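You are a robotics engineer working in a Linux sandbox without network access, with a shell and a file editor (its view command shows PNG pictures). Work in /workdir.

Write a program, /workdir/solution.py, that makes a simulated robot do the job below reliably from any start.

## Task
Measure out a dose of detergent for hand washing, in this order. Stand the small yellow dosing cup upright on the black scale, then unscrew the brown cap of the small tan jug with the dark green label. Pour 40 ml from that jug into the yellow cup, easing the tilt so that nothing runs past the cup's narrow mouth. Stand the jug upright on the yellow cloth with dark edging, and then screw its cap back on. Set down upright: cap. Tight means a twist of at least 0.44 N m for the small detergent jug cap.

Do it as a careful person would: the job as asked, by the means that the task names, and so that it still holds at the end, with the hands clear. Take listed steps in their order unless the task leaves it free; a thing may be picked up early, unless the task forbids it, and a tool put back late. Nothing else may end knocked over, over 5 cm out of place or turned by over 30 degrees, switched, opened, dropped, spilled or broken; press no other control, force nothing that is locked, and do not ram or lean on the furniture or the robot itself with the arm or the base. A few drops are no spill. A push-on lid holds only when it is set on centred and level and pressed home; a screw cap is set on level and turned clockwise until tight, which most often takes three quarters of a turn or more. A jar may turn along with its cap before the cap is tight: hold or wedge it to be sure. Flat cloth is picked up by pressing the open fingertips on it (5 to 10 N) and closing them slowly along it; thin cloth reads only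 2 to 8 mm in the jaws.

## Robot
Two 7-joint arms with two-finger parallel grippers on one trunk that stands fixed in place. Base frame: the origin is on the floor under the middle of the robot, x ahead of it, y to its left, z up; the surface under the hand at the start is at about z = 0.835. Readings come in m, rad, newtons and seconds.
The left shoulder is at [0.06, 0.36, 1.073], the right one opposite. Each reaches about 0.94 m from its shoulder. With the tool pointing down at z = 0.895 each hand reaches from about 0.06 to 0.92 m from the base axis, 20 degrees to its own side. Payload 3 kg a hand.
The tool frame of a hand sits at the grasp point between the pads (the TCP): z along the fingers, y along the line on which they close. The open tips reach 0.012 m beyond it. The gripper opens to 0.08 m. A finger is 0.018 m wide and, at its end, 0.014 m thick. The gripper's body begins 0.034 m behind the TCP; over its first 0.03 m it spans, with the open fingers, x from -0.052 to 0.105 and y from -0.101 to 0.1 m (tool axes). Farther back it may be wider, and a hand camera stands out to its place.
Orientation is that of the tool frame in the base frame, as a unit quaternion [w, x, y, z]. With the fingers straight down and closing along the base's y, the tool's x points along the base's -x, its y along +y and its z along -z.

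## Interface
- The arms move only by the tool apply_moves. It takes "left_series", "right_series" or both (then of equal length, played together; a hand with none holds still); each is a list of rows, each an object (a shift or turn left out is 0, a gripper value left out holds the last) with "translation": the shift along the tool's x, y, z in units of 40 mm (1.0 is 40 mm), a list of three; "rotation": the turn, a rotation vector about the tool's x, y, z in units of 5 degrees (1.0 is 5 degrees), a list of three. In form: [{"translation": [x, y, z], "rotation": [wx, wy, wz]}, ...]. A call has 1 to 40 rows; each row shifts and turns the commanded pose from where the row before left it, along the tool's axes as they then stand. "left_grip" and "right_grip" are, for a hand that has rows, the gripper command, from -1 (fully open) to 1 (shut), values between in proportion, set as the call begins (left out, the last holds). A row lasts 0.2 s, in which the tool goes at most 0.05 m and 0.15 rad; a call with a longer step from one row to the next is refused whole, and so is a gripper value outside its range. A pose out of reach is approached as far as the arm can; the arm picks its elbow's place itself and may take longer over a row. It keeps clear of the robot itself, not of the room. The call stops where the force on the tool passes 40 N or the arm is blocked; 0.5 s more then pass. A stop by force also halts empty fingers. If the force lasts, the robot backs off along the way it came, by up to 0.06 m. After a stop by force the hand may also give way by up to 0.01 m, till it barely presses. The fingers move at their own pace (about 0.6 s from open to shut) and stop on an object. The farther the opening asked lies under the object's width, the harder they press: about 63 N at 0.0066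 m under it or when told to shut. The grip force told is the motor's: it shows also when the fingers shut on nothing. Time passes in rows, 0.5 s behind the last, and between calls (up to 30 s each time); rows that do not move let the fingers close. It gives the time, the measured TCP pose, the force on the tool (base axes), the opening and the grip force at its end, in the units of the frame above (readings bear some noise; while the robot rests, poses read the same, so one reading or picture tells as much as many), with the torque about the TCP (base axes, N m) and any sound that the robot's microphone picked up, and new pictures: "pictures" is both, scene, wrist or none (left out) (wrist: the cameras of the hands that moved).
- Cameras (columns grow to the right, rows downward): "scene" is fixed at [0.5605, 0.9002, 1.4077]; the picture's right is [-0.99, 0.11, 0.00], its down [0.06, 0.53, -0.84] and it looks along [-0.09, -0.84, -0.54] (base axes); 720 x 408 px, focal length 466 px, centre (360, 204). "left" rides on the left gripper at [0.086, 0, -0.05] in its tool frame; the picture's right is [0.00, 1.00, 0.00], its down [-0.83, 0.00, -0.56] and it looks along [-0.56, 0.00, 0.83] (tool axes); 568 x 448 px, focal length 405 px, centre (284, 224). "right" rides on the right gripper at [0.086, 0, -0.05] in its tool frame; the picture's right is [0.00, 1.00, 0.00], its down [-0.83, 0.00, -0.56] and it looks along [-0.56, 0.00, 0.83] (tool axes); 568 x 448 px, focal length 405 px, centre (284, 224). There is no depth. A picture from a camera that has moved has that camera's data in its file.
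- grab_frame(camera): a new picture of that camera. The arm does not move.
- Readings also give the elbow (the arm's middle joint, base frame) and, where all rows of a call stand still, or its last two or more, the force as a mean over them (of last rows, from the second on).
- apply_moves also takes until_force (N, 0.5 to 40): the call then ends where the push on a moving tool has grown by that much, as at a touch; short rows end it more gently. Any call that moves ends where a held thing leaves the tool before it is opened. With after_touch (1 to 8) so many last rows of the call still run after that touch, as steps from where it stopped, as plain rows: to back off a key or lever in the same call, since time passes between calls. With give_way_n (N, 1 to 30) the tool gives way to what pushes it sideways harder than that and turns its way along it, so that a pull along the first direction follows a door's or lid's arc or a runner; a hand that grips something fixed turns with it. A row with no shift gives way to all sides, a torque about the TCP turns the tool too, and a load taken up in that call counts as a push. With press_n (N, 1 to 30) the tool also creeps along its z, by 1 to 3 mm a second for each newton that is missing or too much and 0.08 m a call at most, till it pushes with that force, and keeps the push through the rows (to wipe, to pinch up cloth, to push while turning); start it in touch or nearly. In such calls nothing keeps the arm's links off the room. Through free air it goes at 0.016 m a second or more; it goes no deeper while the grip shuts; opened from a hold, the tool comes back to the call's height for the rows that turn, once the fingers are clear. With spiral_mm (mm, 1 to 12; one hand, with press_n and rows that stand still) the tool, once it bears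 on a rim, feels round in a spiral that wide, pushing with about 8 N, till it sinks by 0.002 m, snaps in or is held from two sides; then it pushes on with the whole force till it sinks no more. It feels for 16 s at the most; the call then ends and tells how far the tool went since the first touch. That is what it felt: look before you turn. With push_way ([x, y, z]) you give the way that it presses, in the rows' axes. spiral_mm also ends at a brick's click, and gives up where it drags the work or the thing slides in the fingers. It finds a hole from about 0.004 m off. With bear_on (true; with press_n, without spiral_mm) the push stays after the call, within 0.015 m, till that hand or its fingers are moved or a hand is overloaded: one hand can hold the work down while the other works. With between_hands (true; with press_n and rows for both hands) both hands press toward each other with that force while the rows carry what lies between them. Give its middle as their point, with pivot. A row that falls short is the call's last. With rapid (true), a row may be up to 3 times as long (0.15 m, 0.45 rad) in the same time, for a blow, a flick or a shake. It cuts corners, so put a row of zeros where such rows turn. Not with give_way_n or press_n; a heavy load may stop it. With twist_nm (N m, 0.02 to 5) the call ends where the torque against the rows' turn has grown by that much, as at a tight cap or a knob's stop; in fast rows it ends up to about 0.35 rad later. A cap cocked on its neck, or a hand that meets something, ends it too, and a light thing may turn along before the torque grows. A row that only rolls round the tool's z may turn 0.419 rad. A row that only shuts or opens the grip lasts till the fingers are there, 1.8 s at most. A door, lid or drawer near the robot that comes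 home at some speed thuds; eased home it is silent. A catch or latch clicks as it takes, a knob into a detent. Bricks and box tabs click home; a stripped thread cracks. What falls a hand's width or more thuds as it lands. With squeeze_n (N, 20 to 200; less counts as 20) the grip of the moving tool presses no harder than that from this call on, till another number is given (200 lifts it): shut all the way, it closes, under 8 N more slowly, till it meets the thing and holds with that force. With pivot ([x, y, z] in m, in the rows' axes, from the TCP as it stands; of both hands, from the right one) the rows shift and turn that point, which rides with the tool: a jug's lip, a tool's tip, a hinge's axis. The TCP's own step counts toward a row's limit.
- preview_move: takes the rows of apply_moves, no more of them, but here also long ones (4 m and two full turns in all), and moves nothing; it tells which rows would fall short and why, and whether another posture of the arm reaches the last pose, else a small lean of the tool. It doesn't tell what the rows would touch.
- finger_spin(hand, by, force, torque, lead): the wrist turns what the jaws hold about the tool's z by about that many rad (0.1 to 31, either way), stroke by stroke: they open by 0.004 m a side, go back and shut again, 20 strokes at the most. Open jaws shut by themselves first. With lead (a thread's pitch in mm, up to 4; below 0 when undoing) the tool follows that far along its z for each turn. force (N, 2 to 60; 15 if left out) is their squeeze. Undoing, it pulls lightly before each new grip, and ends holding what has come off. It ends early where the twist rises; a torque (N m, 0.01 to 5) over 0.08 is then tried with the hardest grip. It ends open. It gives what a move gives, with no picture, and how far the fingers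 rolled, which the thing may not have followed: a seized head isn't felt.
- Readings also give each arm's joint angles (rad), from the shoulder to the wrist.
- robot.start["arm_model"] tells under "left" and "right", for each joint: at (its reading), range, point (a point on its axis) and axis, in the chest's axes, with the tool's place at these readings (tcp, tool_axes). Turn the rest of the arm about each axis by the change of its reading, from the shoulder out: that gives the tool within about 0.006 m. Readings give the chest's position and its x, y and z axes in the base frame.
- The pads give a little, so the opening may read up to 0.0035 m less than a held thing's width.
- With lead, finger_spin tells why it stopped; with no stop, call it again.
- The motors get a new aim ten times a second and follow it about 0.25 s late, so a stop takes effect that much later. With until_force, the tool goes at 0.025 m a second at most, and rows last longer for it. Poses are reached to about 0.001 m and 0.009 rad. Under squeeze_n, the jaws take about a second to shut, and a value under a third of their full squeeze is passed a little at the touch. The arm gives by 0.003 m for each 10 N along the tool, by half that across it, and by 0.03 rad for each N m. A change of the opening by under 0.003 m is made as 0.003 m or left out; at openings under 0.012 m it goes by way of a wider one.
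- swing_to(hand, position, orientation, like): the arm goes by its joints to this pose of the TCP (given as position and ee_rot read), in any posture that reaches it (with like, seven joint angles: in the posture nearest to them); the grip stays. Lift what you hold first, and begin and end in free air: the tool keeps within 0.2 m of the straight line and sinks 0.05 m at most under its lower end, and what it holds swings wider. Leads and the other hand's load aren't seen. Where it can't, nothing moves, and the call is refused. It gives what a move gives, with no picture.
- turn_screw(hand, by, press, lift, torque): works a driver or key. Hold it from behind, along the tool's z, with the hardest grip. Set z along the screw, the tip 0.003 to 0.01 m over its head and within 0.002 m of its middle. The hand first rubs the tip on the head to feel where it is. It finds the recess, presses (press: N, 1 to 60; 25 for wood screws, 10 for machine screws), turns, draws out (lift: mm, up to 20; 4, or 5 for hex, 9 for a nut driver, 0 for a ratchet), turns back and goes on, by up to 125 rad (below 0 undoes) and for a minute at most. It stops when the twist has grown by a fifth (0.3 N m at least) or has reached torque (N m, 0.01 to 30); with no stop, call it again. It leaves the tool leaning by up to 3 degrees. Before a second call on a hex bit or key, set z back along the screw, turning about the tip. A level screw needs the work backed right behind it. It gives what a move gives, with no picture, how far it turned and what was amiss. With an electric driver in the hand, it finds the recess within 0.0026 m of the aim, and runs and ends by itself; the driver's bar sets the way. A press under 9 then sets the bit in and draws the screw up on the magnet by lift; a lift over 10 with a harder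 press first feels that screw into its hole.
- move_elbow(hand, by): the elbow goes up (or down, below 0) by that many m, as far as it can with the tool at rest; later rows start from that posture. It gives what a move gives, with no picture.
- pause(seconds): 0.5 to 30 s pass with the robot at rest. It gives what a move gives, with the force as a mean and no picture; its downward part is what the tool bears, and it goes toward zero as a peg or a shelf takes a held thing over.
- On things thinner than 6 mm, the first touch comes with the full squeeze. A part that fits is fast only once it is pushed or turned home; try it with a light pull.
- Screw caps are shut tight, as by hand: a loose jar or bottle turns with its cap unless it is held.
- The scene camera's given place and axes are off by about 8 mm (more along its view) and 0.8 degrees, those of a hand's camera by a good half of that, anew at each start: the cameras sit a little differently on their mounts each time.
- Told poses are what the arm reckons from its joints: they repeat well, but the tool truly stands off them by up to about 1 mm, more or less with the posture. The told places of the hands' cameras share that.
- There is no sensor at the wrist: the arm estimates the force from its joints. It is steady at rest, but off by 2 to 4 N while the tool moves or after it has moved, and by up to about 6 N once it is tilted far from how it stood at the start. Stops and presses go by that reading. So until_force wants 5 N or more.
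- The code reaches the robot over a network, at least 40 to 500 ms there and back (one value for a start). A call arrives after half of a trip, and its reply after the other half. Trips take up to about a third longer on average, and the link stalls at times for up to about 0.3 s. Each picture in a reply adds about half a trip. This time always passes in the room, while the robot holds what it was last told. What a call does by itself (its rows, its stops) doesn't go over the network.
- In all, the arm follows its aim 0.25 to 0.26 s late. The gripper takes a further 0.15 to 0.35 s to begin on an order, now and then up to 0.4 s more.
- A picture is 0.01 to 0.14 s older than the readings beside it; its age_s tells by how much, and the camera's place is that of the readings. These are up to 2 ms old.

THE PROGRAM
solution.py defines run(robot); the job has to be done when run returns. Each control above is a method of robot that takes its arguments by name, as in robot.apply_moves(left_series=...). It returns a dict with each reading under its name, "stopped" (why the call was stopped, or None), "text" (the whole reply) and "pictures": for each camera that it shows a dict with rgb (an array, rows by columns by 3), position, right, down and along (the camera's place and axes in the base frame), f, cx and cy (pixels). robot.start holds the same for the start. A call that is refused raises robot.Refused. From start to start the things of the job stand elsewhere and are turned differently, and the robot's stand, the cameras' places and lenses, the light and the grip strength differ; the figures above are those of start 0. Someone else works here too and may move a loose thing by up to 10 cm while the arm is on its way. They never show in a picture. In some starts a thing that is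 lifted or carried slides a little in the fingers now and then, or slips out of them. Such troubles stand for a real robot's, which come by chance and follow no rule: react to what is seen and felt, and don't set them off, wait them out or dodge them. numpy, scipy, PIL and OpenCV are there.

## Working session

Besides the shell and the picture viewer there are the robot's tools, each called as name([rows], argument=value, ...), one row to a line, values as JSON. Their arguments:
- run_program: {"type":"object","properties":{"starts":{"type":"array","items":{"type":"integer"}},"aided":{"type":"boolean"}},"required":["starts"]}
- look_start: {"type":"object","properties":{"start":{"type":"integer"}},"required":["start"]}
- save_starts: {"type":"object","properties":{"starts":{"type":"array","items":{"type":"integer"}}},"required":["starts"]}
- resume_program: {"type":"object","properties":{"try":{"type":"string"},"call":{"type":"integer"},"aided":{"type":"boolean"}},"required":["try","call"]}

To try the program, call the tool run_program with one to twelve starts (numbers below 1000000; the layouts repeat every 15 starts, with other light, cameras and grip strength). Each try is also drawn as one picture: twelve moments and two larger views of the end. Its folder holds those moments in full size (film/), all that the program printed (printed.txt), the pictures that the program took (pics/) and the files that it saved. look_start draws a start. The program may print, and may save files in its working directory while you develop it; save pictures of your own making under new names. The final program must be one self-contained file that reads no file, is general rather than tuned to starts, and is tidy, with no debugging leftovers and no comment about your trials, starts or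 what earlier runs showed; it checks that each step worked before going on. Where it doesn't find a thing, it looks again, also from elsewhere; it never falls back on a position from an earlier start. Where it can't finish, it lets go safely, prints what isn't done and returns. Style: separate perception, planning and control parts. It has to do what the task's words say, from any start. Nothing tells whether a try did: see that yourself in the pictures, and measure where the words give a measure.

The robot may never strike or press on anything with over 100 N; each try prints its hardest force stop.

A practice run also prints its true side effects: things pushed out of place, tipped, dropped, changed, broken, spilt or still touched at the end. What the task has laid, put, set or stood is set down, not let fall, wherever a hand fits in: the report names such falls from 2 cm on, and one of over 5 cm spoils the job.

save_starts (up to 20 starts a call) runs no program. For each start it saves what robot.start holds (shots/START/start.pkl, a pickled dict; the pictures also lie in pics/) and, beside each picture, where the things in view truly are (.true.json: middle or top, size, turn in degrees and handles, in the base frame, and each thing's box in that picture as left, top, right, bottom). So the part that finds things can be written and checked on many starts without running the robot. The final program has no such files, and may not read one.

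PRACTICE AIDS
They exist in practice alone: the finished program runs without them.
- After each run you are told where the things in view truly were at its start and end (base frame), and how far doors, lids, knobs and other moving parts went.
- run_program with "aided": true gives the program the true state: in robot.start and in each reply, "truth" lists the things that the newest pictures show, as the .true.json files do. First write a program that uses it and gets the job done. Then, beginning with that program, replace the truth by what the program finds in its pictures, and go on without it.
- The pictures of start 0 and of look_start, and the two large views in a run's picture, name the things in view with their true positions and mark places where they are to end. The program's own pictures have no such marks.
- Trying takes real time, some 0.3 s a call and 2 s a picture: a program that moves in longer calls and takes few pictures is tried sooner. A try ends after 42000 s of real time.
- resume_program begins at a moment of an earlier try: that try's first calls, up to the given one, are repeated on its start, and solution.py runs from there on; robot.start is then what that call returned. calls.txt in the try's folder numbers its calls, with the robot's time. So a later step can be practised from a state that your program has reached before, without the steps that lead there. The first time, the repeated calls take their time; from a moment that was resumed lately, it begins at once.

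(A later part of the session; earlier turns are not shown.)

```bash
WRIST_MIDDLE = -0.785  # rad, the middle of the last joint's range

DOSE_ML, GRAMS_PER_ML = 40, 1.02
CAP_TWIST = 0.6  # N m, a safe way past tight


class Trouble(Exception):
    """A step didn't work out; it may be tried again."""


class Arm:
    def __init__(self, robot, side, readings):
        self.robot, self.side, self.readings = robot, side, readings
        self.camera = Camera()
        self.holds, self.held_width = None, None

    def reading(self, name):
        return self.readings[f"{self.side}_{name}"]

    @property
    def pose(self):
        return Pose(self.reading("position"), Rotation.from_quat(np.roll(self.reading("ee_rot"), -1)).as_matrix())

    @property
    def gap(self):
        return self.reading("finger_gap")

    def command(self, control, **arguments):
        try:
            reply = getattr(self.robot, control)(**arguments)
        except self.robot.Refused as refusal:
            raise Trouble(f"the robot refused {control}: {refusal}")
        self.readings.update(reply)
        return reply

    def rows_through(self, poses, pace, start=None):
        rows, here, wrist = [], start or self.pose, self.reading("joint angles")[6]
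        for pose in poses:
            a, b = (np.degrees(np.arctan2(*(p.p[:2] - SHOULDERS[self.side])[::-1])) for p in (here, pose))
            wrist -= np.radians(wrap(b - a)) * pose.R[2, 2]
            more, roll = rows_between(here, pose, pace, WRIST_MIDDLE - wrist if pose.R[2, 2] < -0.8 else 0)
            rows, here, wrist = rows + more, pose, wrist + roll
        return rows

    def play(self, rows, **options):
        """Play rows; gives why they were stopped, or None."""
        for first in range(0, len(rows), 40):
            stopped = self.command("apply_moves", **{f"{self.side}_series": rows[first:first + 40]}, **options)["stopped"]
            self.check_hold()
            if stopped:
                return stopped
        return None

    def check_hold(self):
        if self.holds and self.gap < self.held_width - 0.008:
            lost, self.holds = self.holds, None
            raise Trouble(f"the {lost} slipped out of the {self.side} hand")

    def move(self, *poses, pace=FREE, within=0.004):
        """Go through the poses in straight lines and make sure of the last."""
        for _ in range(3):
            stopped = self.play(self.rows_through(poses, pace))
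            distance, angle = self.pose.gap(poses[-1])
            if distance < within and angle < 2:
                return
            if stopped or distance > 0.02 or angle > 10:
                break
            poses, pace = poses[-1:], NEAR
        if distance > 0.006 or angle > 3:
            raise Trouble(f"the {self.side} hand stopped {1000 * distance:.0f} mm and {angle:.0f} degrees short ({stopped})")

    def travel(self, goal, pace=FREE):
        """Go to a pose by way of the free room over the things."""
        here = self.pose
        up = [here.at_height(TRAVEL_Z)] if here.p[2] < TRAVEL_Z - 0.01 else []
        over = [goal.at_height(TRAVEL_Z)] if goal.p[2] < TRAVEL_Z - 0.01 else []
        self.move(*up, *over, goal, pace=pace)

    def can_reach(self, pose):
        reply = self.robot.preview_move(**{f"{self.side}_series": self.rows_through([pose], (0.15, 25, False))})
        return not reply.get(f"{self.side} hand would fall short")

    def park(self):
        if self.pose.gap(PARKED[self.side])[0] > 0.01:
            self.travel(PARKED[self.side])

    def look(self):
        return View(self.robot.grab_frame(camera=self.side)["pictures"][self.side], self.camera, self.gap)

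    def look_from(self, pose):
        self.travel(pose)
        return self.look()

    def reach_in(self, grasp):
        """The last stretch to a grip, which has to be free."""
        for _ in range(2):
            self.play(self.rows_through([grasp], TOUCH), until_force=8)
            if self.pose.gap(grasp)[0] < 0.004:
                return
        raise Trouble(f"the {self.side} hand met something on its way to a grip")

    def grip(self, name, width, squeeze):
        self.play([{}], **{f"{self.side}_grip": 1}, squeeze_n=squeeze)
        if abs(self.gap - width) > 0.006:
            raise Trouble(f"the {self.side} jaws shut to {1000 * self.gap:.0f} mm, which isn't the {name}")
        self.holds, self.held_width = name, self.gap

    def release(self):
        self.holds = None
        self.play([{}], **{f"{self.side}_grip": -1})

    def lower(self, onto, force=6):
        """Go on toward a pose, and a little past it, till what is held bears on something."""
        way = onto.p - self.pose.p
        past = onto.shifted(0.012 * way / np.linalg.norm(way))
        for _ in range(4):
            before = self.pose
            if not self.play(self.rows_through([past], TOUCH), until_force=force):
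                break
            if np.linalg.norm(self.pose.p - past.p) < 0.016 or self.pose.gap(before)[0] < 0.003:
                return
        raise Trouble(f"the {self.holds} found nothing to stand on")

    def spin(self, by, torque, lead):
        self.holds = None
        return self.command("finger_spin", hand=self.side, by=by, force=60, torque=torque, lead=lead)


class Job:
    def __init__(self, robot):
        self.readings = dict(robot.start)
        self.left, self.right = Arm(robot, "left", self.readings), Arm(robot, "right", self.readings)
        self.reader = DisplayReader()
        self.scale = self.cup = self.jug = self.cap = self.cloth = self.cloth_points = self.room = None
        self.jug_is_open = False
        self.jug_in_hand = self.empty_weight = self.dosing = self.tilt = None

    # ------------------------------------------------------------------------ looking

    def overview(self, arm):
        self.other(arm).park()
        return [arm.look_from(camera_at(*spot)) for spot in OVERVIEW[arm.side]]

    def other(self, arm):
        return self.right if arm is self.left else self.left

    def survey(self):
        views = []
        for arm in (self.right, self.left):
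            own = self.overview(arm)
            if not arm.camera.calibrate(own):
                raise Trouble(f"the {arm.side} camera's pictures have too little in common")
            views += own
        self.scale = self.required("scale", find(views, SCALE_LOOK, COUNTER_Z, STANDS_TURNED, *WORKSPACE))
        self.jug = self.required("jug", find(views, SHUT_JUG_LOOK, COUNTER_Z, STANDS_TURNED, *WORKSPACE))
        self.cup = self.required("cup", find(views, CUP_LOOK, COUNTER_Z, STANDS_ROUND, *WORKSPACE))
        self.cloth, self.cloth_points = self.required("cloth", find_cloth(views, *WORKSPACE))
        self.room = Room(self.scale)

    @staticmethod
    def required(name, found):
        if found is None:
            raise Trouble(f"the {name} wasn't found")
        return found

    def seek(self, arm, name, look, spread, last):
        """Look for a thing that isn't where it was last seen: first about there, then everywhere."""
        print(f"Looking for the {name} again.")
        views = [arm.look_from(pose) for pose in looks_around(arm.side, last.p)]
        found = self.find_standing(views, look, spread, last.p, 0.17)
        if found is None and not self.other(arm).holds:
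            found = self.find_standing(self.overview(arm), look, spread, *WORKSPACE)
        return self.required(name, found)

    def find_standing(self, views, look, spread, around, radius):
        """A thing on the counter or on the scale, whichever agrees with where it is seen."""
        for z in (COUNTER_Z, COUNTER_Z + SCALE_HEIGHT):
            pose = find(views, look, z, spread, around, radius)
            if pose is not None and on_scale(pose, self.scale) == (z > COUNTER_Z):
                return pose
        return None

    def close_in(self, arm, name, look, spread, pose, hovers):
        """Go through the hover poses for a thing, looking from each, till it is seen to stay where it is."""
        for _ in range(3):
            for k in range(len(hovers(pose))):
                if k == 0:
                    arm.travel(hovers(pose)[0])
                else:
                    arm.move(hovers(pose)[k], pace=NEAR)
                seen = confirm([arm.look()], look, pose, spread)
                if seen is None:
                    break
                pose = seen
            else:
                return pose
            pose = self.seek(arm, name, look, spread, pose)
        raise Trouble(f"the {name} couldn't be made out from near by")

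    # ------------------------------------------------------------------------ the steps

    def cup_onto_scale(self):
        left = self.left

        def hovers(cup):
            axes = axes_for_cup(cup, self.jug, self.room)
            return [Pose(cup.p + z * UP, axes) for z in (0.15, 0.085)]

        self.cup = self.close_in(left, "cup", CUP_LOOK, STANDS_ROUND, self.cup, hovers)
        grasp = Pose(self.cup.p + CUP_GRIP_Z * UP, left.pose.R)
        left.move(grasp.raised(0.033), pace=NEAR, within=0.002)
        left.reach_in(grasp)
        left.grip("cup", 2 * CUP_RADIUS, squeeze=20)
        pan = self.scale(PAN_AT)
        down = Pose(pan + CUP_GRIP_Z * UP, grasp.R)
        left.move(grasp.at_height(down.p[2] + 0.018), down.raised(0.018), pace=CARRY)
        left.lower(down, force=5)
        left.release()
        self.cup = Pose(pan)
        left.move(down.raised(0.06), pace=NEAR)
        view = left.look_from(camera_at(self.scale([0.07, 0, 0.03]), -15, 100, 0.32))
        self.scale = self.required("scale", confirm([view], SCALE_LOOK, self.scale, STANDS_TURNED))
        self.cup = self.required("cup on the scale", confirm([view], CUP_LOOK, self.cup, STANDS_ROUND))
        self.empty_weight = self.reader.read(view, self.scale)

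    @property
    def jug_look(self):
        return OPEN_JUG_LOOK if self.jug_is_open else SHUT_JUG_LOOK

    def bring_jug_to(self, goal):
        """Carry and turn the jug by its top, in as many goes as the wrist needs."""
        left, grip_z = self.left, NECK_GRIP_Z if self.jug_is_open else CAP_SEAT + CAP_GRIP_Z

        def hovers(jug):
            azimuth = plan_jug_turn(jug, goal, self.room)[0]
            return [Pose(jug.p + (grip_z + z) * UP, tool_axes(azimuth)) for z in (0.1, 0.036)]

        for _ in range(3):
            if np.linalg.norm(self.jug.p - goal.p) < 0.02 and abs(wrap(self.jug.yaw - goal.yaw)) < 12:
                return
            self.jug = self.close_in(left, "jug", self.jug_look, STANDS_TURNED, self.jug, hovers)
            grasp = Pose(self.jug.p + grip_z * UP, left.pose.R)
            swing = plan_jug_turn(self.jug, goal, self.room)[1]
            left.move(grasp.raised(0.028), pace=NEAR, within=0.002)
            left.reach_in(grasp)
            left.grip("jug's top", CROWN_WIDTH, squeeze=200)
            across = Pose(goal.p + grip_z * UP, grasp.R)
            down = Pose(across.p, turn(UP, swing) @ grasp.R)
            in_hand = left.pose.inv() @ self.jug
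            try:
                left.move(grasp.raised(0.036), across.raised(0.036), down.raised(0.02), pace=CARRY)
                left.lower(down, force=7)
            finally:
                carried = left.pose @ in_hand
                self.jug = standing(carried.p, COUNTER_Z, carried.yaw)
            left.release()
            left.move(down.raised(0.04), pace=NEAR)
        raise Trouble("the jug couldn't be turned into place")

    def take_jug(self, spread):
        """Grip the standing jug by its flanks."""
        left = self.left
        self.jug = self.close_in(left, "jug", self.jug_look, spread, self.jug, lambda jug: side_approach(jug)[:1])
        _, before, grasp = side_approach(self.jug)
        left.move(before, pace=NEAR, within=0.002)
        left.move(grasp @ Pose([0, 0, -0.04]), pace=NEAR)
        left.reach_in(grasp)
        left.grip("jug", JUG_WIDTH, squeeze=200)

    def leave_jug(self):
        """Open the left hand and draw it back the way it came."""
        high, before, _ = side_approach(self.left.pose @ SIDE_GRIP.inv())
        self.left.release()
        self.left.move(before, high, pace=NEAR)

    def unscrew(self):
        right = self.right
        if self.left.holds != "jug":
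            right.park()
            self.bring_jug_to(opening_place(self.scale, self.cloth_points))
            self.take_jug(STANDS_TURNED)
        views = [right.look_from(over_neck(self.jug, 0.11, 60)), right.look_from(over_neck(self.jug, 0.085, 25))]
        self.jug = self.required("held jug", confirm(views, SHUT_JUG_LOOK, self.jug, STANDS_LEANING))
        right.move(over_neck(self.jug, 0.028, 25), pace=NEAR, within=0.002)
        right.reach_in(over_neck(self.jug, 0, 25))
        right.grip("cap", CROWN_WIDTH, squeeze=200)
        for _ in range(3):
            if "come off" in str(right.spin(by=-9, torque=1.5, lead=-3)["stopped"]):
                break
        else:
            raise Trouble("the cap didn't come off")
        right.holds, self.jug_is_open = "cap", True
        right.play(right.rows_through([right.pose.raised(0.025)], TOUCH), until_force=12)
        right.move(over_neck(self.jug, 0.06, 25), pace=NEAR)
        view = right.look()
        view.cover(CAP, right.pose @ Pose(CAP_GRIP_Z * UP, tool_axes(0)))
        self.jug = self.required("open jug", confirm([view], OPEN_JUG_LOOK, self.jug, STANDS_LEANING))

    def tilt_to(self, tilt, pace=BRIMFUL):
        """Tilt the jug about its pouring point."""
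        count = int(np.ceil(abs(tilt - self.tilt) / 3)) or 1
        poses = [pouring_tool(t, self.cup, self.scale, self.jug_in_hand) for t in np.linspace(self.tilt, tilt, count + 1)[1:]]
        stopped = self.left.play(self.left.rows_through(poses, (pace[0], 3.1, False), start=self.aim))
        self.tilt, self.aim = tilt, poses[-1]
        if stopped or self.left.pose.gap(self.aim)[0] > 0.008:
            raise Trouble(f"the jug didn't follow its tilt ({stopped})")

    def watch(self):
        """Put the right camera where it reads the scale."""
        for pose in watching_poses(self.scale):
            if self.right.can_reach(pose):
                view = self.right.look_from(pose)
                if self.reader.read(view, self.scale) is not None:
                    return view
        raise Trouble("the display can't be read")

    def follow_jug(self, view):
        """Note how the jug sits in the left hand now."""
        pose, share = fit([view], OPEN_JUG_LOOK, self.left.pose @ self.jug_in_hand, HELD_BY_FLANKS, SIDE_GRIP.p)
        print("in hand", np.round((self.left.pose.inv() @ pose).p - self.jug_in_hand.p, 4), np.round(np.degrees(log_rot(self.jug_in_hand.R.T @ (self.left.pose.inv() @ pose).R)), 1), round(share, 2))

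    def weigh(self):
        self.view = self.right.look()
        return self.reader.read(self.view, self.scale)

    def pour(self):
        left, right = self.left, self.right
        place = self.jug
        right.move(right.pose.shifted([0, -0.15, 0.01]), pace=CARRY)
        self.jug_in_hand = left.pose.inv() @ self.jug
        self.tilt, self.aim = 0, pouring_tool(0, self.cup, self.scale, self.jug_in_hand)
        left.move(left.pose.at_height(self.aim.p[2]), self.aim, pace=BRIMFUL)

        self.cap = standing(place.p + [0, -0.02, 0], COUNTER_Z)
        down = Pose(self.cap.p + CAP_GRIP_Z * UP, tool_axes(25))
        right.move(down.at_height(right.pose.p[2]), down.raised(0.02), pace=CARRY)
        right.lower(down, force=5)
        right.release()
        right.move(down.raised(0.06), pace=NEAR)
        self.cap = self.required("cap", confirm([right.look()], CAP_LOOK, self.cap, STANDS_ROUND))

        self.tilt_to(40)
        view = self.watch()
        self.follow_jug(view)
        self.cup = self.required("cup on the scale", confirm([view], CUP_LOOK, self.cup, STANDS_ROUND))
        self.empty_weight = self.reader.read(view, self.scale)
        dosing = Dosing(DOSE_ML * GRAMS_PER_ML)
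        for _ in range(4):
            while not dosing.enough and dosing.tilt < dosing.LAST_TILT:
                self.tilt_to(dosing.next_tilt())
                grams = self.weigh()
                print("pour", self.readings["t"], round(self.tilt, 2), round((left.pose @ self.jug_in_hand).lean, 2), grams, round(float(self.reader.score), 2))
                if grams is None:
                    break
                dosing.note(grams - self.empty_weight)
            self.tilt_to(self.tilt - dosing.EASE_BACK)
            for _ in range(3):
                grams = self.weigh()
                print("back", self.readings["t"], round(self.tilt, 2), grams)
                left.command("pause", seconds=1)
            self.follow_jug(self.view)
            dosing.note(grams - self.empty_weight)
            dosing.gain, dosing.tilt = 0, dosing.tilt - 0.75
            if dosing.poured >= dosing.wanted - 1.5:
                break
        self.tilt_to(40)
        print("final", self.weigh(), self.empty_weight)
        right.move(right.pose.shifted([-0.02, -0.12, 0.08]))
        self.tilt_to(0)

    def take_cap(self):
        right = self.right
        self.cap = self.close_in(right, "cap", CAP_LOOK, STANDS_ROUND, self.cap, lambda cap: [Pose(cap.p + z * UP, tool_axes(25)) for z in (0.14, 0.068)])
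        grasp = Pose(self.cap.p + CAP_GRIP_Z * UP, tool_axes(25))
        right.move(grasp.raised(0.028), pace=NEAR, within=0.002)
        right.reach_in(grasp)
        right.grip("cap", CROWN_WIDTH, squeeze=200)

    def look_past_cap(self):
        view = self.right.look()
        view.cover(CAP, self.right.pose @ Pose(CAP_GRIP_Z * UP, tool_axes(0)))
        return view

    def jug_onto_cloth(self):
        left, right = self.left, self.right
        self.take_cap()
        right.travel(camera_at(self.cloth.p + 0.07 * heading(20), 20, 95, 0.42), pace=CARRY)
        down = resting_place(self.cloth) @ self.jug_in_hand.inv()
        short = down.shifted([-0.03, 0.15, 0])
        left.move(short.at_height(left.pose.p[2]), short.raised(0.03), pace=BRIMFUL)
        self.cloth, self.cloth_points = self.required("cloth", find_cloth([self.look_past_cap()], self.cloth.p, 0.2))
        down = resting_place(self.cloth) @ self.jug_in_hand.inv()
        left.move(down.raised(0.03), pace=BRIMFUL)
        left.lower(down, force=7)
        self.jug = left.pose @ self.jug_in_hand
        left.release()
        left.command("pause", seconds=1)
        self.jug = self.required("jug on the cloth", confirm([self.look_past_cap()], OPEN_JUG_LOOK, self.jug, STANDS_LEANING))

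    def screw_cap_on(self):
        left, right = self.left, self.right
        left.grip("jug", JUG_WIDTH, squeeze=200)
        views = []
        for height, azimuth in ((0.1, 55), (0.065, 5)):
            right.move(over_neck(self.jug, height, azimuth), pace=CARRY)
            views.append(self.look_past_cap())
        self.jug = self.required("held jug", confirm(views, OPEN_JUG_LOOK, self.jug, STANDS_LEANING))
        right.move(over_neck(self.jug, 0.03, 5), pace=NEAR, within=0.002)
        right.lower(over_neck(self.jug, 0.004, 5))
        print("cap at", (self.jug.inv() @ right.pose).p - (CAP_SEAT + CAP_GRIP_Z) * UP)
        right.play([{}] * 3, press_n=8)
        reply = right.spin(by=12, torque=CAP_TWIST, lead=3)
        print("spin", reply["stopped"], reply.get("fingers rolled"), (self.jug.inv() @ right.pose).p - (CAP_SEAT + CAP_GRIP_Z) * UP)
        right.release()
        right.move(right.pose.raised(0.04), over_neck(self.jug, 0.06, 5), pace=NEAR)
        right.look()
        self.leave_jug()
        right.look_from(camera_at(self.jug(0.12 * UP), 10, 70, 0.34))

    def finish(self):
        self.right.park()
        self.left.park()


def run(robot):
    job = Job(robot)
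    for step in (job.survey, job.cup_onto_scale, job.unscrew, job.pour, job.jug_onto_cloth, job.screw_cap_on, job.finish):
        try:
            step()
            print("done", step.__name__, job.readings["t"])
        except Trouble as trouble:
            print("TROUBLE", step.__name__, trouble, job.readings["t"], job.readings.get("text", "").split("truth")[0][:900])
            job.left.look(), job.right.look()
            return
E
python3 - <<'E'
s=open('/workdir/dev/p3_find.py').read()
s=s.replace("\n\n\ndef outline_points","\nHELD_BY_FLANKS = np.array([0.006, 0.002, 0.006, 0.015, 0.1, 0.03])\n\n\ndef outline_points",1)
s=s.replace("def probe_score",'''def confirm(views, look, pose, spread, least=0.5):
    """The pose of a thing made exact, or None if it isn't about there."""
    seen, share = fit(views, look, pose, spread)
    return seen if share >= least and seen.gap(pose)[0] < 0.015 else None


def on_scale(pose, scale):
    return bool(np.all(np.abs(scale.inv()(pose.p)[:2] - [SCALE_MIDDLE, 0]) < SCALE_HALF))


def probe_score''')
open('/workdir/dev/p3_find.py','w').write(s)
E
cat > dev/hook.py <<'E'


# ---- dev hook
import pickle as _pk, traceback as _tb
_LOG=dict(views=[],events=[],calls=[]); _T={}; _SUBST=@SUBST@
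def _note(r):
    if isinstance(r.get('truth'),list):
        return {t['name']:t for t in r['truth'] if t['name'] in('dosing cap','small detergent jug','small detergent jug cap','powder scale','microfibre cloth')}
    return {}
class _Rob:
    def __init__(s,r): s._r=r; s.start=r.start; s.Refused=r.Refused; s.n=0
    def __getattr__(s,name):
        def f(**k):
            r=getattr(s._r,name)(**k); s.n+=1
            s.truth=_note(r); _T.update(s.truth)
            _LOG['calls'].append((s.n,name,{a:(len(b) if a.endswith('series') else b) for a,b in k.items()},{a:b for a,b in r.items() if a not in('pictures','truth','text')}))
            odd={a:b for a,b in r.items() if 'sound' in a or 'hear' in a}
            if odd or (r.get('stopped') and 'until_force' not in k): print('  call',s.n,name,r.get('t'),r.get('stopped'),odd)
            return r
        return f
_look=Arm.look
def _lookh(self):
    v=_look(self); v.id=len(_LOG['views']); v.truth=self.robot.truth
    _LOG['views'].append(dict(side=self.side,gap=v.gap,truth=v.truth,call=self.robot.n,step=[f.name for f in _tb.extract_stack() if f.name not in('<module>','<listcomp>','_lookh','run')][-4:],readings={a:b for a,b in self.readings.items() if a not in('pictures','truth','text')},covered=v.covered))
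    return v
Arm.look=_lookh
def _name(look): return [n for n in('CUP_LOOK','CAP_LOOK','OPEN_JUG_LOOK','SHUT_JUG_LOOK','SCALE_LOOK') if globals()[n] is look][0]
def _true(name,views):
    T={}
    for v in views: T.update(v.truth)
    t=T.get({'CUP_LOOK':'dosing cap','CAP_LOOK':'small detergent jug cap','SCALE_LOOK':'powder scale'}.get(name,'small detergent jug'))
    if t is None: return None,0
    if 'JUG' in name: return standing(np.array(t['centre'])-0.018*heading(t['yaw']),t['foot_top_z'][0],t['yaw']),t['tilt']
    if 'SCALE' in name: return standing(t['centre'],COUNTER_Z,t['yaw']+90)@Pose([-0.085,0,0]),0
    return standing(t['centre'],t['foot_top_z'][0]),t['tilt']
def _wrap(fn,kind):
    def g(views,look,*a,**k):
        r=fn(views,look,*a,**k); name=_name(look); t,tilt=_true(name,views)
        _LOG['events'].append((kind,name,[v.id for v in views],[(x.p,x.R) if isinstance(x,Pose) else x for x in a],r and (r.p,r.R)))
        if t is None:
            if _T: print(' ',kind,name,[v.id for v in views][-1],'no truth',r and r.p.round(3))
            return r
        mid=0.088*UP*('JUG' in name)
        e=None if r is None else (r(mid)-t(mid))*1e3; ey=0 if r is None or name[:3] in('CUP','CAP') else wrap(r.yaw-t.yaw)
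        bad=r is None or np.hypot(*e[:2])>5 or abs(ey)>10
        if bad or np.hypot(*e[:2])>2.5 or abs(ey)>4 or tilt: print(' ','BAD' if bad else '',kind,name,'v',[v.id for v in views][-1],None if r is None else (e.round(1).tolist(),round(float(ey),1),'lean',round(float(r.lean),1)),'true',t.p.round(3),round(t.yaw),tilt)
        if bad and _SUBST and tilt<6:
            if kind=='confirm' and np.linalg.norm((t.p-a[0].p)[:2])>0.02: return None
            if kind=='find' and abs(t.p[2]-a[0])>0.008: return None
            return t
        return r
    return g
find=_wrap(find,'find'); confirm=_wrap(confirm,'confirm')
_cal=Camera.calibrate
def _calh(self,views):
    r=_cal(self,views); _LOG.setdefault('cams',{})[_LOG['views'][views[0].id]['side']]=(self.mount.p,self.mount.R,self.white); return r
Camera.calibrate=_calh
_run=run
def run(robot):
    try: _run(_Rob(robot))
    finally: _pk.dump(_LOG,open('log.pkl','wb'))
E
cat > dev/build.sh <<'E'
#!/bin/bash
# build.sh [subst|log|final]
cd /workdir; cat dev/p[0-9]_*.py > solution.py
case $1 in subst) sed 's/@SUBST@/True/' dev/hook.py >> solution.py;; log) sed 's/@SUBST@/False/' dev/hook.py >> solution.py;; esac
python3 -c "import solution" && wc -l solution.py
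E
chmod +x dev/build.sh; dev/build.sh subst
cat > /tmp/g.py <<'E'
exec(open('/workdir/dev/ds.py').read())
from kin import Arm as K
for s in range(15):
    P=start_poses(s); room=Room(P['scale']); R=axes_for_cup(P['cup'],P['jug'],room)
    tool=Pose(P['cup'].p+CUP_GRIP_Z*UP,R); d=cKDTree(P['jug'](SHUT_JUG_POINTS)).query(tool(np.vstack([HAND_POINTS,OPEN_FINGER_POINTS])))[0].min()
    goal=opening_place(P['scale'],P['cloth'](block([-.07,-.02,0],[.07,.045,0])))
    print(s,'az',round(wrap(Pose(R=R).yaw+180)),'dip',round(Pose(R=R).lean-90),'clear %.3f'%d,plan_jug_turn(P['jug'],goal,room),goal.p.round(3))
P=start_poses(2); cup=Pose(P['scale'](PAN_AT))
for th in (0,20,40,55,65,75,85,95):
    t=time.time(); T=pouring_tool(th,cup,P['scale'],SIDE_GRIP.inv()); J=T@SIDE_GRIP.inv()
    pts=np.vstack([J(JUG_POINTS),T(HAND_POINTS)])
    print(th,J(POUR_POINT).round(3),T.p.round(3),[round(cKDTree(pts).query(w(np.vstack([HAND_POINTS,OPEN_FINGER_POINTS])))[0].min(),3) for w in watching_poses(P['scale'])])
print([w.p.round(3) for w in watching_poses(P['scale'])])
for h in OVERVIEW: print([camera_at(*s).p.round(2) for s in OVERVIEW[h]])
E
python3 /tmp/g.py
```

```text
1213 solution.py
0 az -15 dip 90 clear 0.066 (-20, np.float64(102.0)) [0.48  0.15  0.835]
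1 az -75 dip 66 clear 0.035 (-60, np.float64(79.0)) [0.43  0.2   0.835]
2 az -45 dip 90 clear 0.031 (30, np.float64(-94.0)) [0.43  0.25  0.835]
3 az 15 dip 90 clear 0.037 (30, np.float64(-95.0)) [0.53  0.2   0.835]
4 az 0 dip 90 clear 0.040 (-60, np.float64(79.0)) [0.43  0.2   0.835]
5 az 15 dip 90 clear 0.041 (-60, np.float64(87.0)) [0.48  0.2   0.835]
6 az -75 dip 90 clear 0.037 (-50, np.float64(65.0)) [0.48  0.15  0.835]
7 az -45 dip 78 clear 0.039 (-50, np.float64(56.0)) [0.48  0.2   0.835]
8 az -60 dip 78 clear 0.037 (-70, np.float64(100.0)) [0.53  0.2   0.835]
9 az -30 dip 90 clear 0.034 (-20, np.float64(-7.0)) [0.48  0.2   0.835]
10 az -15 dip 90 clear 0.052 (-20, np.float64(-2.0)) [0.48  0.25  0.835]
11 az -15 dip 90 clear 0.228 (0, np.float64(3.0)) [0.48  0.2   0.835]
12 az -60 dip 90 clear 0.034 (20, np.float64(-88.0)) [0.48  0.2   0.835]
13 az -90 dip 78 clear 0.034 (20, np.float64(-83.0)) [0.48  0.15  0.835]
14 az 0 dip 90 clear 0.034 (40, np.float64(-121.0)) [0.48  0.25  0.835]
0 [0.498 0.5   1.079] [0.497 0.527 1.025] [np.float64(0.054), np.float64(0.06), np.float64(0.116), np.float64(0.1)]
20 [0.498 0.5   1.079] [0.487 0.541 1.036] [np.float64(0.058), np.float64(0.068), np.float64(0.118), np.float64(0.112)]
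40 [0.498 0.5   1.011] [0.48  0.551 0.984] [np.float64(0.088), np.float64(0.112), np.float64(0.137), np.float64(0.151)]
55 [0.498 0.5   0.988] [0.477 0.555 0.976] [np.float64(0.098), np.float64(0.116), np.float64(0.149), np.float64(0.157)]
65 [0.498 0.5   0.969] [0.476 0.556 0.967] [np.float64(0.094), np.float64(0.119), np.float64(0.152), np.float64(0.165)]
75 [0.498 0.5   0.958] [0.476 0.556 0.966] [np.float64(0.088), np.float64(0.11), np.float64(0.149), np.float64(0.158)]
85 [0.498 0.5   0.953] [0.478 0.554 0.971] [np.float64(0.081), np.float64(0.099), np.float64(0.145), np.float64(0.145)]
95 [0.498 0.5   0.944] [0.48  0.551 0.972] [np.float64(0.079), np.float64(0.093), np.float64(0.145), np.float64(0.136)]
[array([0.378, 0.424, 1.04 ]), array([0.398, 0.391, 1.062]), array([0.324, 0.399, 1.04 ]), array([0.414, 0.345, 1.091])]
[array([0.46, 0.11, 1.2 ]), array([0.5 , 0.11, 1.26]), array([0.4 , 0.05, 1.21]), array([0.49, 0.23, 1.16])]
[array([0.42, 0.25, 1.15]), array([0.43, 0.42, 1.18]), array([0.37, 0.43, 1.18]), array([0.51, 0.24, 1.25]), array([0.49, 0.19, 1.26])]
```

```bash
cd /workdir; ls; ls dev; wc -l dev/p*.py solution.py
```

```text
dev
pics
runs
shots
solution.py
start0
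view
build.sh
cal.py
ds.py
e1.py
e2.py
e3.py
e4.py
e5.py
e6.py
e7.py
e8.py
geo.py
glyph.py
hook.py
k1.py
k2.py
kin.py
lib0.py
mont.py
p0_geo.py
p1_things.py
p2_view.py
p3_find.py
p4_read.py
p5_plan.py
p6_ctl.py
tab.py
viz.py
    94 dev/p0_geo.py
    63 dev/p1_things.py
   160 dev/p2_view.py
   138 dev/p3_find.py
    70 dev/p4_read.py
   187 dev/p5_plan.py
   440 dev/p6_ctl.py
  1213 solution.py
  2365 total
```

```bash
cd /workdir/dev; cat p0_geo.py p1_things.py p2_view.py
```

```text
"""Measure out a dose of detergent: cup onto the scale, cap off, pour, jug onto the cloth, cap on.

The file has four parts: geometry, perception, planning and control.
Lengths are in metres and angles in degrees unless a name says otherwise.
"""
from itertools import combinations, product

import cv2
import numpy as np
from scipy.optimize import least_squares
from scipy.spatial import Delaunay, cKDTree
from scipy.spatial.transform import Rotation

# ============================================================================ geometry

UP = np.array([0.0, 0.0, 1.0])


class Pose:
    """A rigid placement: position p and rotation matrix R."""

    def __init__(self, p=(0, 0, 0), R=np.eye(3)):
        self.p, self.R = np.array(p, float), np.array(R, float)

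    def __matmul__(self, other):
        return Pose(self.p + self.R @ other.p, self.R @ other.R)

    def __call__(self, points):
        return np.asarray(points) @ self.R.T + self.p

    def inv(self):
        return Pose(-self.R.T @ self.p, self.R.T)

    def shifted(self, by):
        return Pose(self.p + by, self.R)

    def raised(self, by):
        return self.shifted(by * UP)

    def at_height(self, z):
        return self.raised(z - self.p[2])

    def gap(self, other):
        """Distance and angle to another pose."""
        return np.linalg.norm(self.p - other.p), np.degrees(np.linalg.norm(log_rot(self.R.T @ other.R)))

    @property
    def yaw(self):
        return np.degrees(np.arctan2(self.R[1, 0], self.R[0, 0]))

    @property
    def lean(self):
        return np.degrees(np.arccos(np.clip(self.R[2, 2], -1, 1)))


def exp_rot(vector_rad):
    return cv2.Rodrigues(np.array(vector_rad, float))[0]


def log_rot(R):
    return Rotation.from_matrix(R).as_rotvec()


def turn(axis, angle):
    return exp_rot(np.asarray(axis, float) * np.radians(angle))


def heading(angle):
    return np.array([np.cos(np.radians(angle)), np.sin(np.radians(angle)), 0.0])


def wrap(angle):
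    return (angle + 180) % 360 - 180


def standing(xy, z, yaw=0.0):
    return Pose([xy[0], xy[1], z], turn(UP, yaw))


def tool_axes(azimuth, dip=90.0):
    """Fingers point along the azimuth, dipped below the level; the camera trails or hangs under them."""
    return turn(UP, azimuth) @ turn([0, 1, 0], dip - 90) @ np.diag([-1.0, 1.0, -1.0])


def ring(a, b, z, power=2.0, x=0.0, n=24):
    """Level superellipse with half axes a and b; a higher power gives a squarer outline."""
    t = np.linspace(0, 2 * np.pi, n, endpoint=False)
    c, s = np.cos(t), np.sin(t)
    return np.c_[x + a * np.sign(c) * np.abs(c) ** (2 / power), b * np.sign(s) * np.abs(s) ** (2 / power), np.full(n, z)]


def block(low, high, step=0.012):
    """Points that fill a box."""
    return np.array(list(product(*[np.linspace(a, b, max(2, int((b - a) / step) + 1)) for a, b in zip(low, high)])))


# ---------------------------------------------------------------------------- what is known of robot and things

COUNTER_Z = 0.835
OPEN_GAP = 0.08
CAMERA_ON_TOOL = Pose([0.086, 0, -0.05], np.column_stack([[0, 1, 0], [-0.8269, 0, -0.5624], [-0.5624, 0, 0.8269]]))
PAD_MARKS = np.array([[-0.0051, 0.04, 0.0114], [0.0061, 0.05, 0.0111]])  # innermost and topmost point of a pad in the picture
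FINGER = np.vstack([block([-0.01, -0.001, 0], [0.01, 0.018, 0.013], 1), block([-0.012, 0, -0.034], [0.012, 0.03, -0.012], 1)])


def drum(r_low, r_high, z_low, z_high):
    return np.vstack([ring(r_low, r_low, z_low), ring(r_high, r_high, z_high)])


def rod(start, end, radius):
    ball = radius * np.vstack([ring(np.cos(a), np.cos(a), np.sin(a), n=8) for a in (-1.2, -0.5, 0, 0.5, 1.2)])
    return np.vstack([ball + start, ball + end])


# A shape is a list of convex point sets; its origin lies in the middle of its foot.
CUP_RADIUS, CUP_HEIGHT = 0.027, 0.057
CUP = [drum(0.0243, CUP_RADIUS, 0, CUP_HEIGHT)]

CROWN_WIDTH, CAP_HEIGHT = 0.029, 0.042
CAP = [drum(0.0184, 0.0184, 0, 0.016), np.vstack([drum(0.0146, 0.0142, 0.016, 0.039), ring(0.012, 0.012, CAP_HEIGHT)])]

# The jug's z runs up through its neck and its x points to its handle.
JUG_WIDTH, NECK_RADIUS, NECK_TOP, CAP_SEAT = 0.062, 0.0145, 0.176, 0.163
JUG = [
    np.vstack([ring(0.038, 0.029, 0, 4), ring(0.0405, 0.031, 0.005, 4), ring(0.0405, 0.031, 0.122, 4),
               ring(0.031, 0.026, 0.142, 3), ring(0.017, 0.017, 0.16)]),
    drum(NECK_RADIUS, NECK_RADIUS, 0.155, NECK_TOP),
    np.vstack([ring(0.017, 0.021, 0.002, 3, 0.058), ring(0.019, 0.023, 0.042, 4, 0.058), ring(0.014, 0.018, 0.05, 4, 0.058)]),
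    rod([0.067, 0, 0.05], [0.066, 0, 0.122], 0.0072),
    rod([0.066, 0, 0.122], [0.034, 0, 0.143], 0.0072),
]
JUG_MIDDLE = 0.018  # of its footprint, from the neck's axis toward the handle

# The scale's origin lies under the middle of its display, and its x points to its pan.
SCALE_MIDDLE, SCALE_HALF, SCALE_HEIGHT = 0.085, np.array([0.11, 0.085]), 0.018
PAN_AT = np.array([0.103, 0, SCALE_HEIGHT])
DISPLAY_HALF = np.array([0.01275, 0.03075])
DISPLAY = [block([*-DISPLAY_HALF, SCALE_HEIGHT], [*DISPLAY_HALF, SCALE_HEIGHT], 1)]
SCALE = [np.vstack([ring(*SCALE_HALF, z, 12, SCALE_MIDDLE, n=40) for z in (0.003, SCALE_HEIGHT)])]

# How a thing looks: its shapes by colour, the foremost first.
CUP_LOOK = {"cup": CUP}
CAP_LOOK = {"cap": CAP}
OPEN_JUG_LOOK = {"jug": JUG}
SHUT_JUG_LOOK = {"cap": [part + CAP_SEAT * UP for part in CAP], "jug": JUG}
SCALE_LOOK = {"display": DISPLAY, "black": SCALE}

# Colours as margins that must all be positive, from the roots of the white-balanced channels:
# r is red less green, y is green less blue and l is green.
COLOURS = {
    "cup": lambda r, y, l: [(r - 0.56) / 0.12, (y - 1.75) / 0.2],
    "cap": lambda r, y, l: [(r - 0.62) / 0.2, (r + 0.1 - y) / 0.15, (y - r + 1.0) / 0.2, (2.1 - r) / 0.15],
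    "jug": lambda r, y, l: [(r - 0.52) / 0.12, (1.9 - y) / 0.2, (y - 0.6) / 0.2, (y - r) / 0.15],
    "cloth": lambda r, y, l: [(0.42 - r) / 0.12, (r + 0.7) / 0.15, (y - 1.9) / 0.4],
    "display": lambda r, y, l: [(-0.2 - r) / 0.1, (r + 1.0) / 0.15, (0.9 - y) / 0.2, (l - 8) / 1.0],
    "black": lambda r, y, l: [(8.8 - l) / 1.0, (0.4 - np.abs(r)) / 0.1, (0.5 - np.abs(y)) / 0.15],
}


# ============================================================================ perception


class Camera:
    """A hand's camera: how it truly sits on its mount, and what colour it gives to the counter."""

    def __init__(self):
        self.mount = Pose()
        self.white = np.ones(3)

    def calibrate(self, views):
        """Learn both from pictures of the same still scene that were taken with open jaws."""
        self.white = np.median([counter_colour(view.rgb) for view in views], axis=0)
        features = [sift_features(view) for view in views]
        pairs = [(views[i], views[j], *match_features(features[i], features[j])) for i, j in combinations(range(len(views)), 2)]
        weights = np.concatenate([pair[4] for pair in pairs])
        pads = pad_outline(views)
        spread = np.repeat([0.006, 0.008], 3)

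        def ray_gaps():
            gaps, depths = [], []
            for first, second, a, b, _ in pairs:
                A, B = first.pose, second.pose
                a, b = a @ A.R.T, b @ B.R.T
                normal = np.cross(a, b)
                size = np.maximum(np.linalg.norm(normal, axis=1), 1e-6)
                gaps.append(normal @ (B.p - A.p) / size)
                depths.append(np.sum(np.cross(B.p - A.p, b) * normal, axis=1) / size**2)
            return np.concatenate(gaps), np.concatenate(depths)

        def misfit(x, used, noise):
            self.mount = Pose(x[:3], exp_rot(x[3:]))
            into_camera = (CAMERA_ON_TOOL @ self.mount).inv()
            marks = [np.diag(views[0].pixels(into_camera(PAD_MARKS * [1, side, 1]))) - seen for side, seen in pads]
            return np.concatenate([(ray_gaps()[0] * weights)[used] / noise, x / spread, *np.repeat(marks, 4, axis=0) / 4])

        x, self.mount = np.zeros(6), Pose()
        for gate, noise in ((0.03, 0.004), (0.005, 0.0015), (0.0025, 0.001)):
            gaps, depths = ray_gaps()
            used = (np.abs(gaps) < gate) & (depths > 0.1) & (depths < 0.9)
            x = least_squares(misfit, x, loss="soft_l1", x_scale=spread, args=(used, noise)).x
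            self.mount = Pose(x[:3], exp_rot(x[3:]))
        return used.sum() >= 40


def counter_colour(rgb):
    """Colour of the bright but not burnt-out half of a picture, scaled to a mean of one."""
    pixels = rgb[:320:4, ::4].reshape(-1, 3).astype(float)
    pixels = pixels[pixels.max(1) < 250]
    colour = np.median(pixels[pixels.min(1) >= np.percentile(pixels.min(1), 55)], axis=0)
    return colour / colour.mean()


def sift_features(view):
    points, descriptors = cv2.SIFT_create(contrastThreshold=0.015, enable_precise_upscale=True).detectAndCompute(
        cv2.cvtColor(view.rgb, cv2.COLOR_RGB2GRAY), cv2.erode(view.uncovered().astype(np.uint8), np.ones((61, 61))))
    rays = view.rays_in_camera(np.array([point.pt for point in points]))
    return rays, np.sqrt(descriptors / descriptors.sum(1, keepdims=True)), np.array([point.size for point in points])


def match_features(a, b):
    """Rays to the features that two pictures share, and a weight that falls with the feature's size."""
    matches = [best for best, second in cv2.BFMatcher().knnMatch(a[1], b[1], k=2) if best.distance < 0.8 * second.distance]
    i, j = np.array([m.queryIdx for m in matches], int), np.array([m.trainIdx for m in matches], int)
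    return a[0][i], b[0][j], 5 / np.maximum(5, np.maximum(a[2][i], b[2][j]))


def pad_outline(views):
    """Innermost column and top row of each black finger pad: the patches that are dark in every picture."""
    brightest = np.max([view.rgb.max(2) / np.percentile(view.rgb.max(2), 85) for view in views], axis=0)
    dark = cv2.morphologyEx((brightest < 0.55).astype(np.uint8), cv2.MORPH_OPEN, np.ones((5, 5)))
    dark[:280] = 0
    _, labels, stats, middles = cv2.connectedComponentsWithStats(dark)
    found = []
    for side in (-1, 1):
        areas = stats[1:, cv2.CC_STAT_AREA] * (side * (middles[1:, 0] - dark.shape[1] / 2) > 0)
        if areas.size and areas.max() > 1500:
            rows, columns = np.nonzero(labels == 1 + areas.argmax())
            found.append((side, np.array([side * np.sort(side * columns)[15], np.sort(rows)[30]])))
    return found


class View:
    """One picture of a hand's camera."""

    def __init__(self, picture, camera, gap):
        self.rgb, self.f, self.camera = np.ascontiguousarray(picture["rgb"]), picture["f"], camera
        self.gap = gap
        self.covered = []  # outlines of things that are known to stand in front
        self.centre = np.array([picture["cx"], picture["cy"]]) - 0.5
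        axes = np.column_stack([picture["right"], picture["down"], picture["along"]])
        self.told = Pose(picture["position"], Rotation.from_matrix(axes).as_matrix())
        self.maps = {}

    @property
    def pose(self):
        return self.told @ self.camera.mount

    def pixels(self, in_camera):
        return self.centre + self.f * in_camera[..., :2] / np.maximum(in_camera[..., 2:], 0.005)

    def project(self, points):
        return self.pixels(self.pose.inv()(points))

    def shows(self, points, margin=4):
        pixels = self.project(points)
        return np.all((pixels > margin) & (pixels < np.array(self.rgb.shape[1::-1]) - margin), axis=-1)

    def rays_in_camera(self, pixels):
        rays = np.c_[(pixels - self.centre) / self.f, np.ones(len(pixels))]
        return rays / np.linalg.norm(rays, axis=1, keepdims=True)

    def on_level(self, pixels, z):
        """Where the rays through these pixels meet the level z."""
        pose = self.pose
        rays = self.rays_in_camera(np.reshape(pixels, (-1, 2))) @ pose.R.T
        return pose.p + rays * ((z - pose.p[2]) / np.minimum(rays[:, 2], -0.05))[:, None]

    def sample(self, image, points):
        """The image's values at a grid of points in the room."""
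        return cv2.remap(image, self.project(points).astype(np.float32), None, cv2.INTER_LINEAR)

    def likeness(self, colour):
        """Map from -1 (another colour) to 1 (this colour); 0 where the picture can't tell."""
        if colour not in self.maps:
            rgb = cv2.GaussianBlur(self.rgb.astype(np.float32), (0, 0), 0.9)
            red, green, blue = np.moveaxis(np.sqrt(rgb / self.camera.white.astype(np.float32)), 2, 0)
            like = np.clip(np.min(COLOURS[colour](red - green, green - blue, green), axis=0), -1, 1)
            like[(rgb[..., 0] > 252) & (green - blue > 0.6) & (colour != "cloth")] = 0
            like[rgb.min(2) > 240] = -1
            contours, _ = cv2.findContours((like > 0).astype(np.uint8), cv2.RETR_EXTERNAL, cv2.CHAIN_APPROX_SIMPLE)
            enclosed = cv2.drawContours(np.zeros(like.shape, np.uint8), contours, -1, 1, cv2.FILLED) > 0
            like[enclosed] = np.maximum(like[enclosed], 0.2)
            self.maps[colour] = like
        return self.maps[colour] * self.uncovered()

    def silhouette(self, shape, pose):
        return paint(self.outlines(shape, pose), self.rgb.shape[:2])

    def outlines(self, shape, pose):
        into_camera = self.pose.inv() @ pose
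        return [cv2.convexHull(self.pixels(into_camera(part)).astype(np.float32))[:, 0] for part in shape]

    def cover(self, shape, pose):
        """Disregard what lies behind this shape."""
        self.covered += self.outlines([part.mean(0) + 1.12 * (part - part.mean(0)) for part in shape], pose)

    def uncovered(self):
        finger = FINGER + [0, self.gap / 2, 0]
        fingers = self.outlines([finger, finger * [1, -1, 1]], self.told @ CAMERA_ON_TOOL.inv())
        return paint(fingers + self.covered, self.rgb.shape[:2]) == 0


def paint(outlines, size):
    mask = np.zeros(size, np.uint8)
    for outline in outlines:
        cv2.fillConvexPoly(mask, np.round(outline * 16).astype(np.int32), 1, shift=4)
    return mask
```

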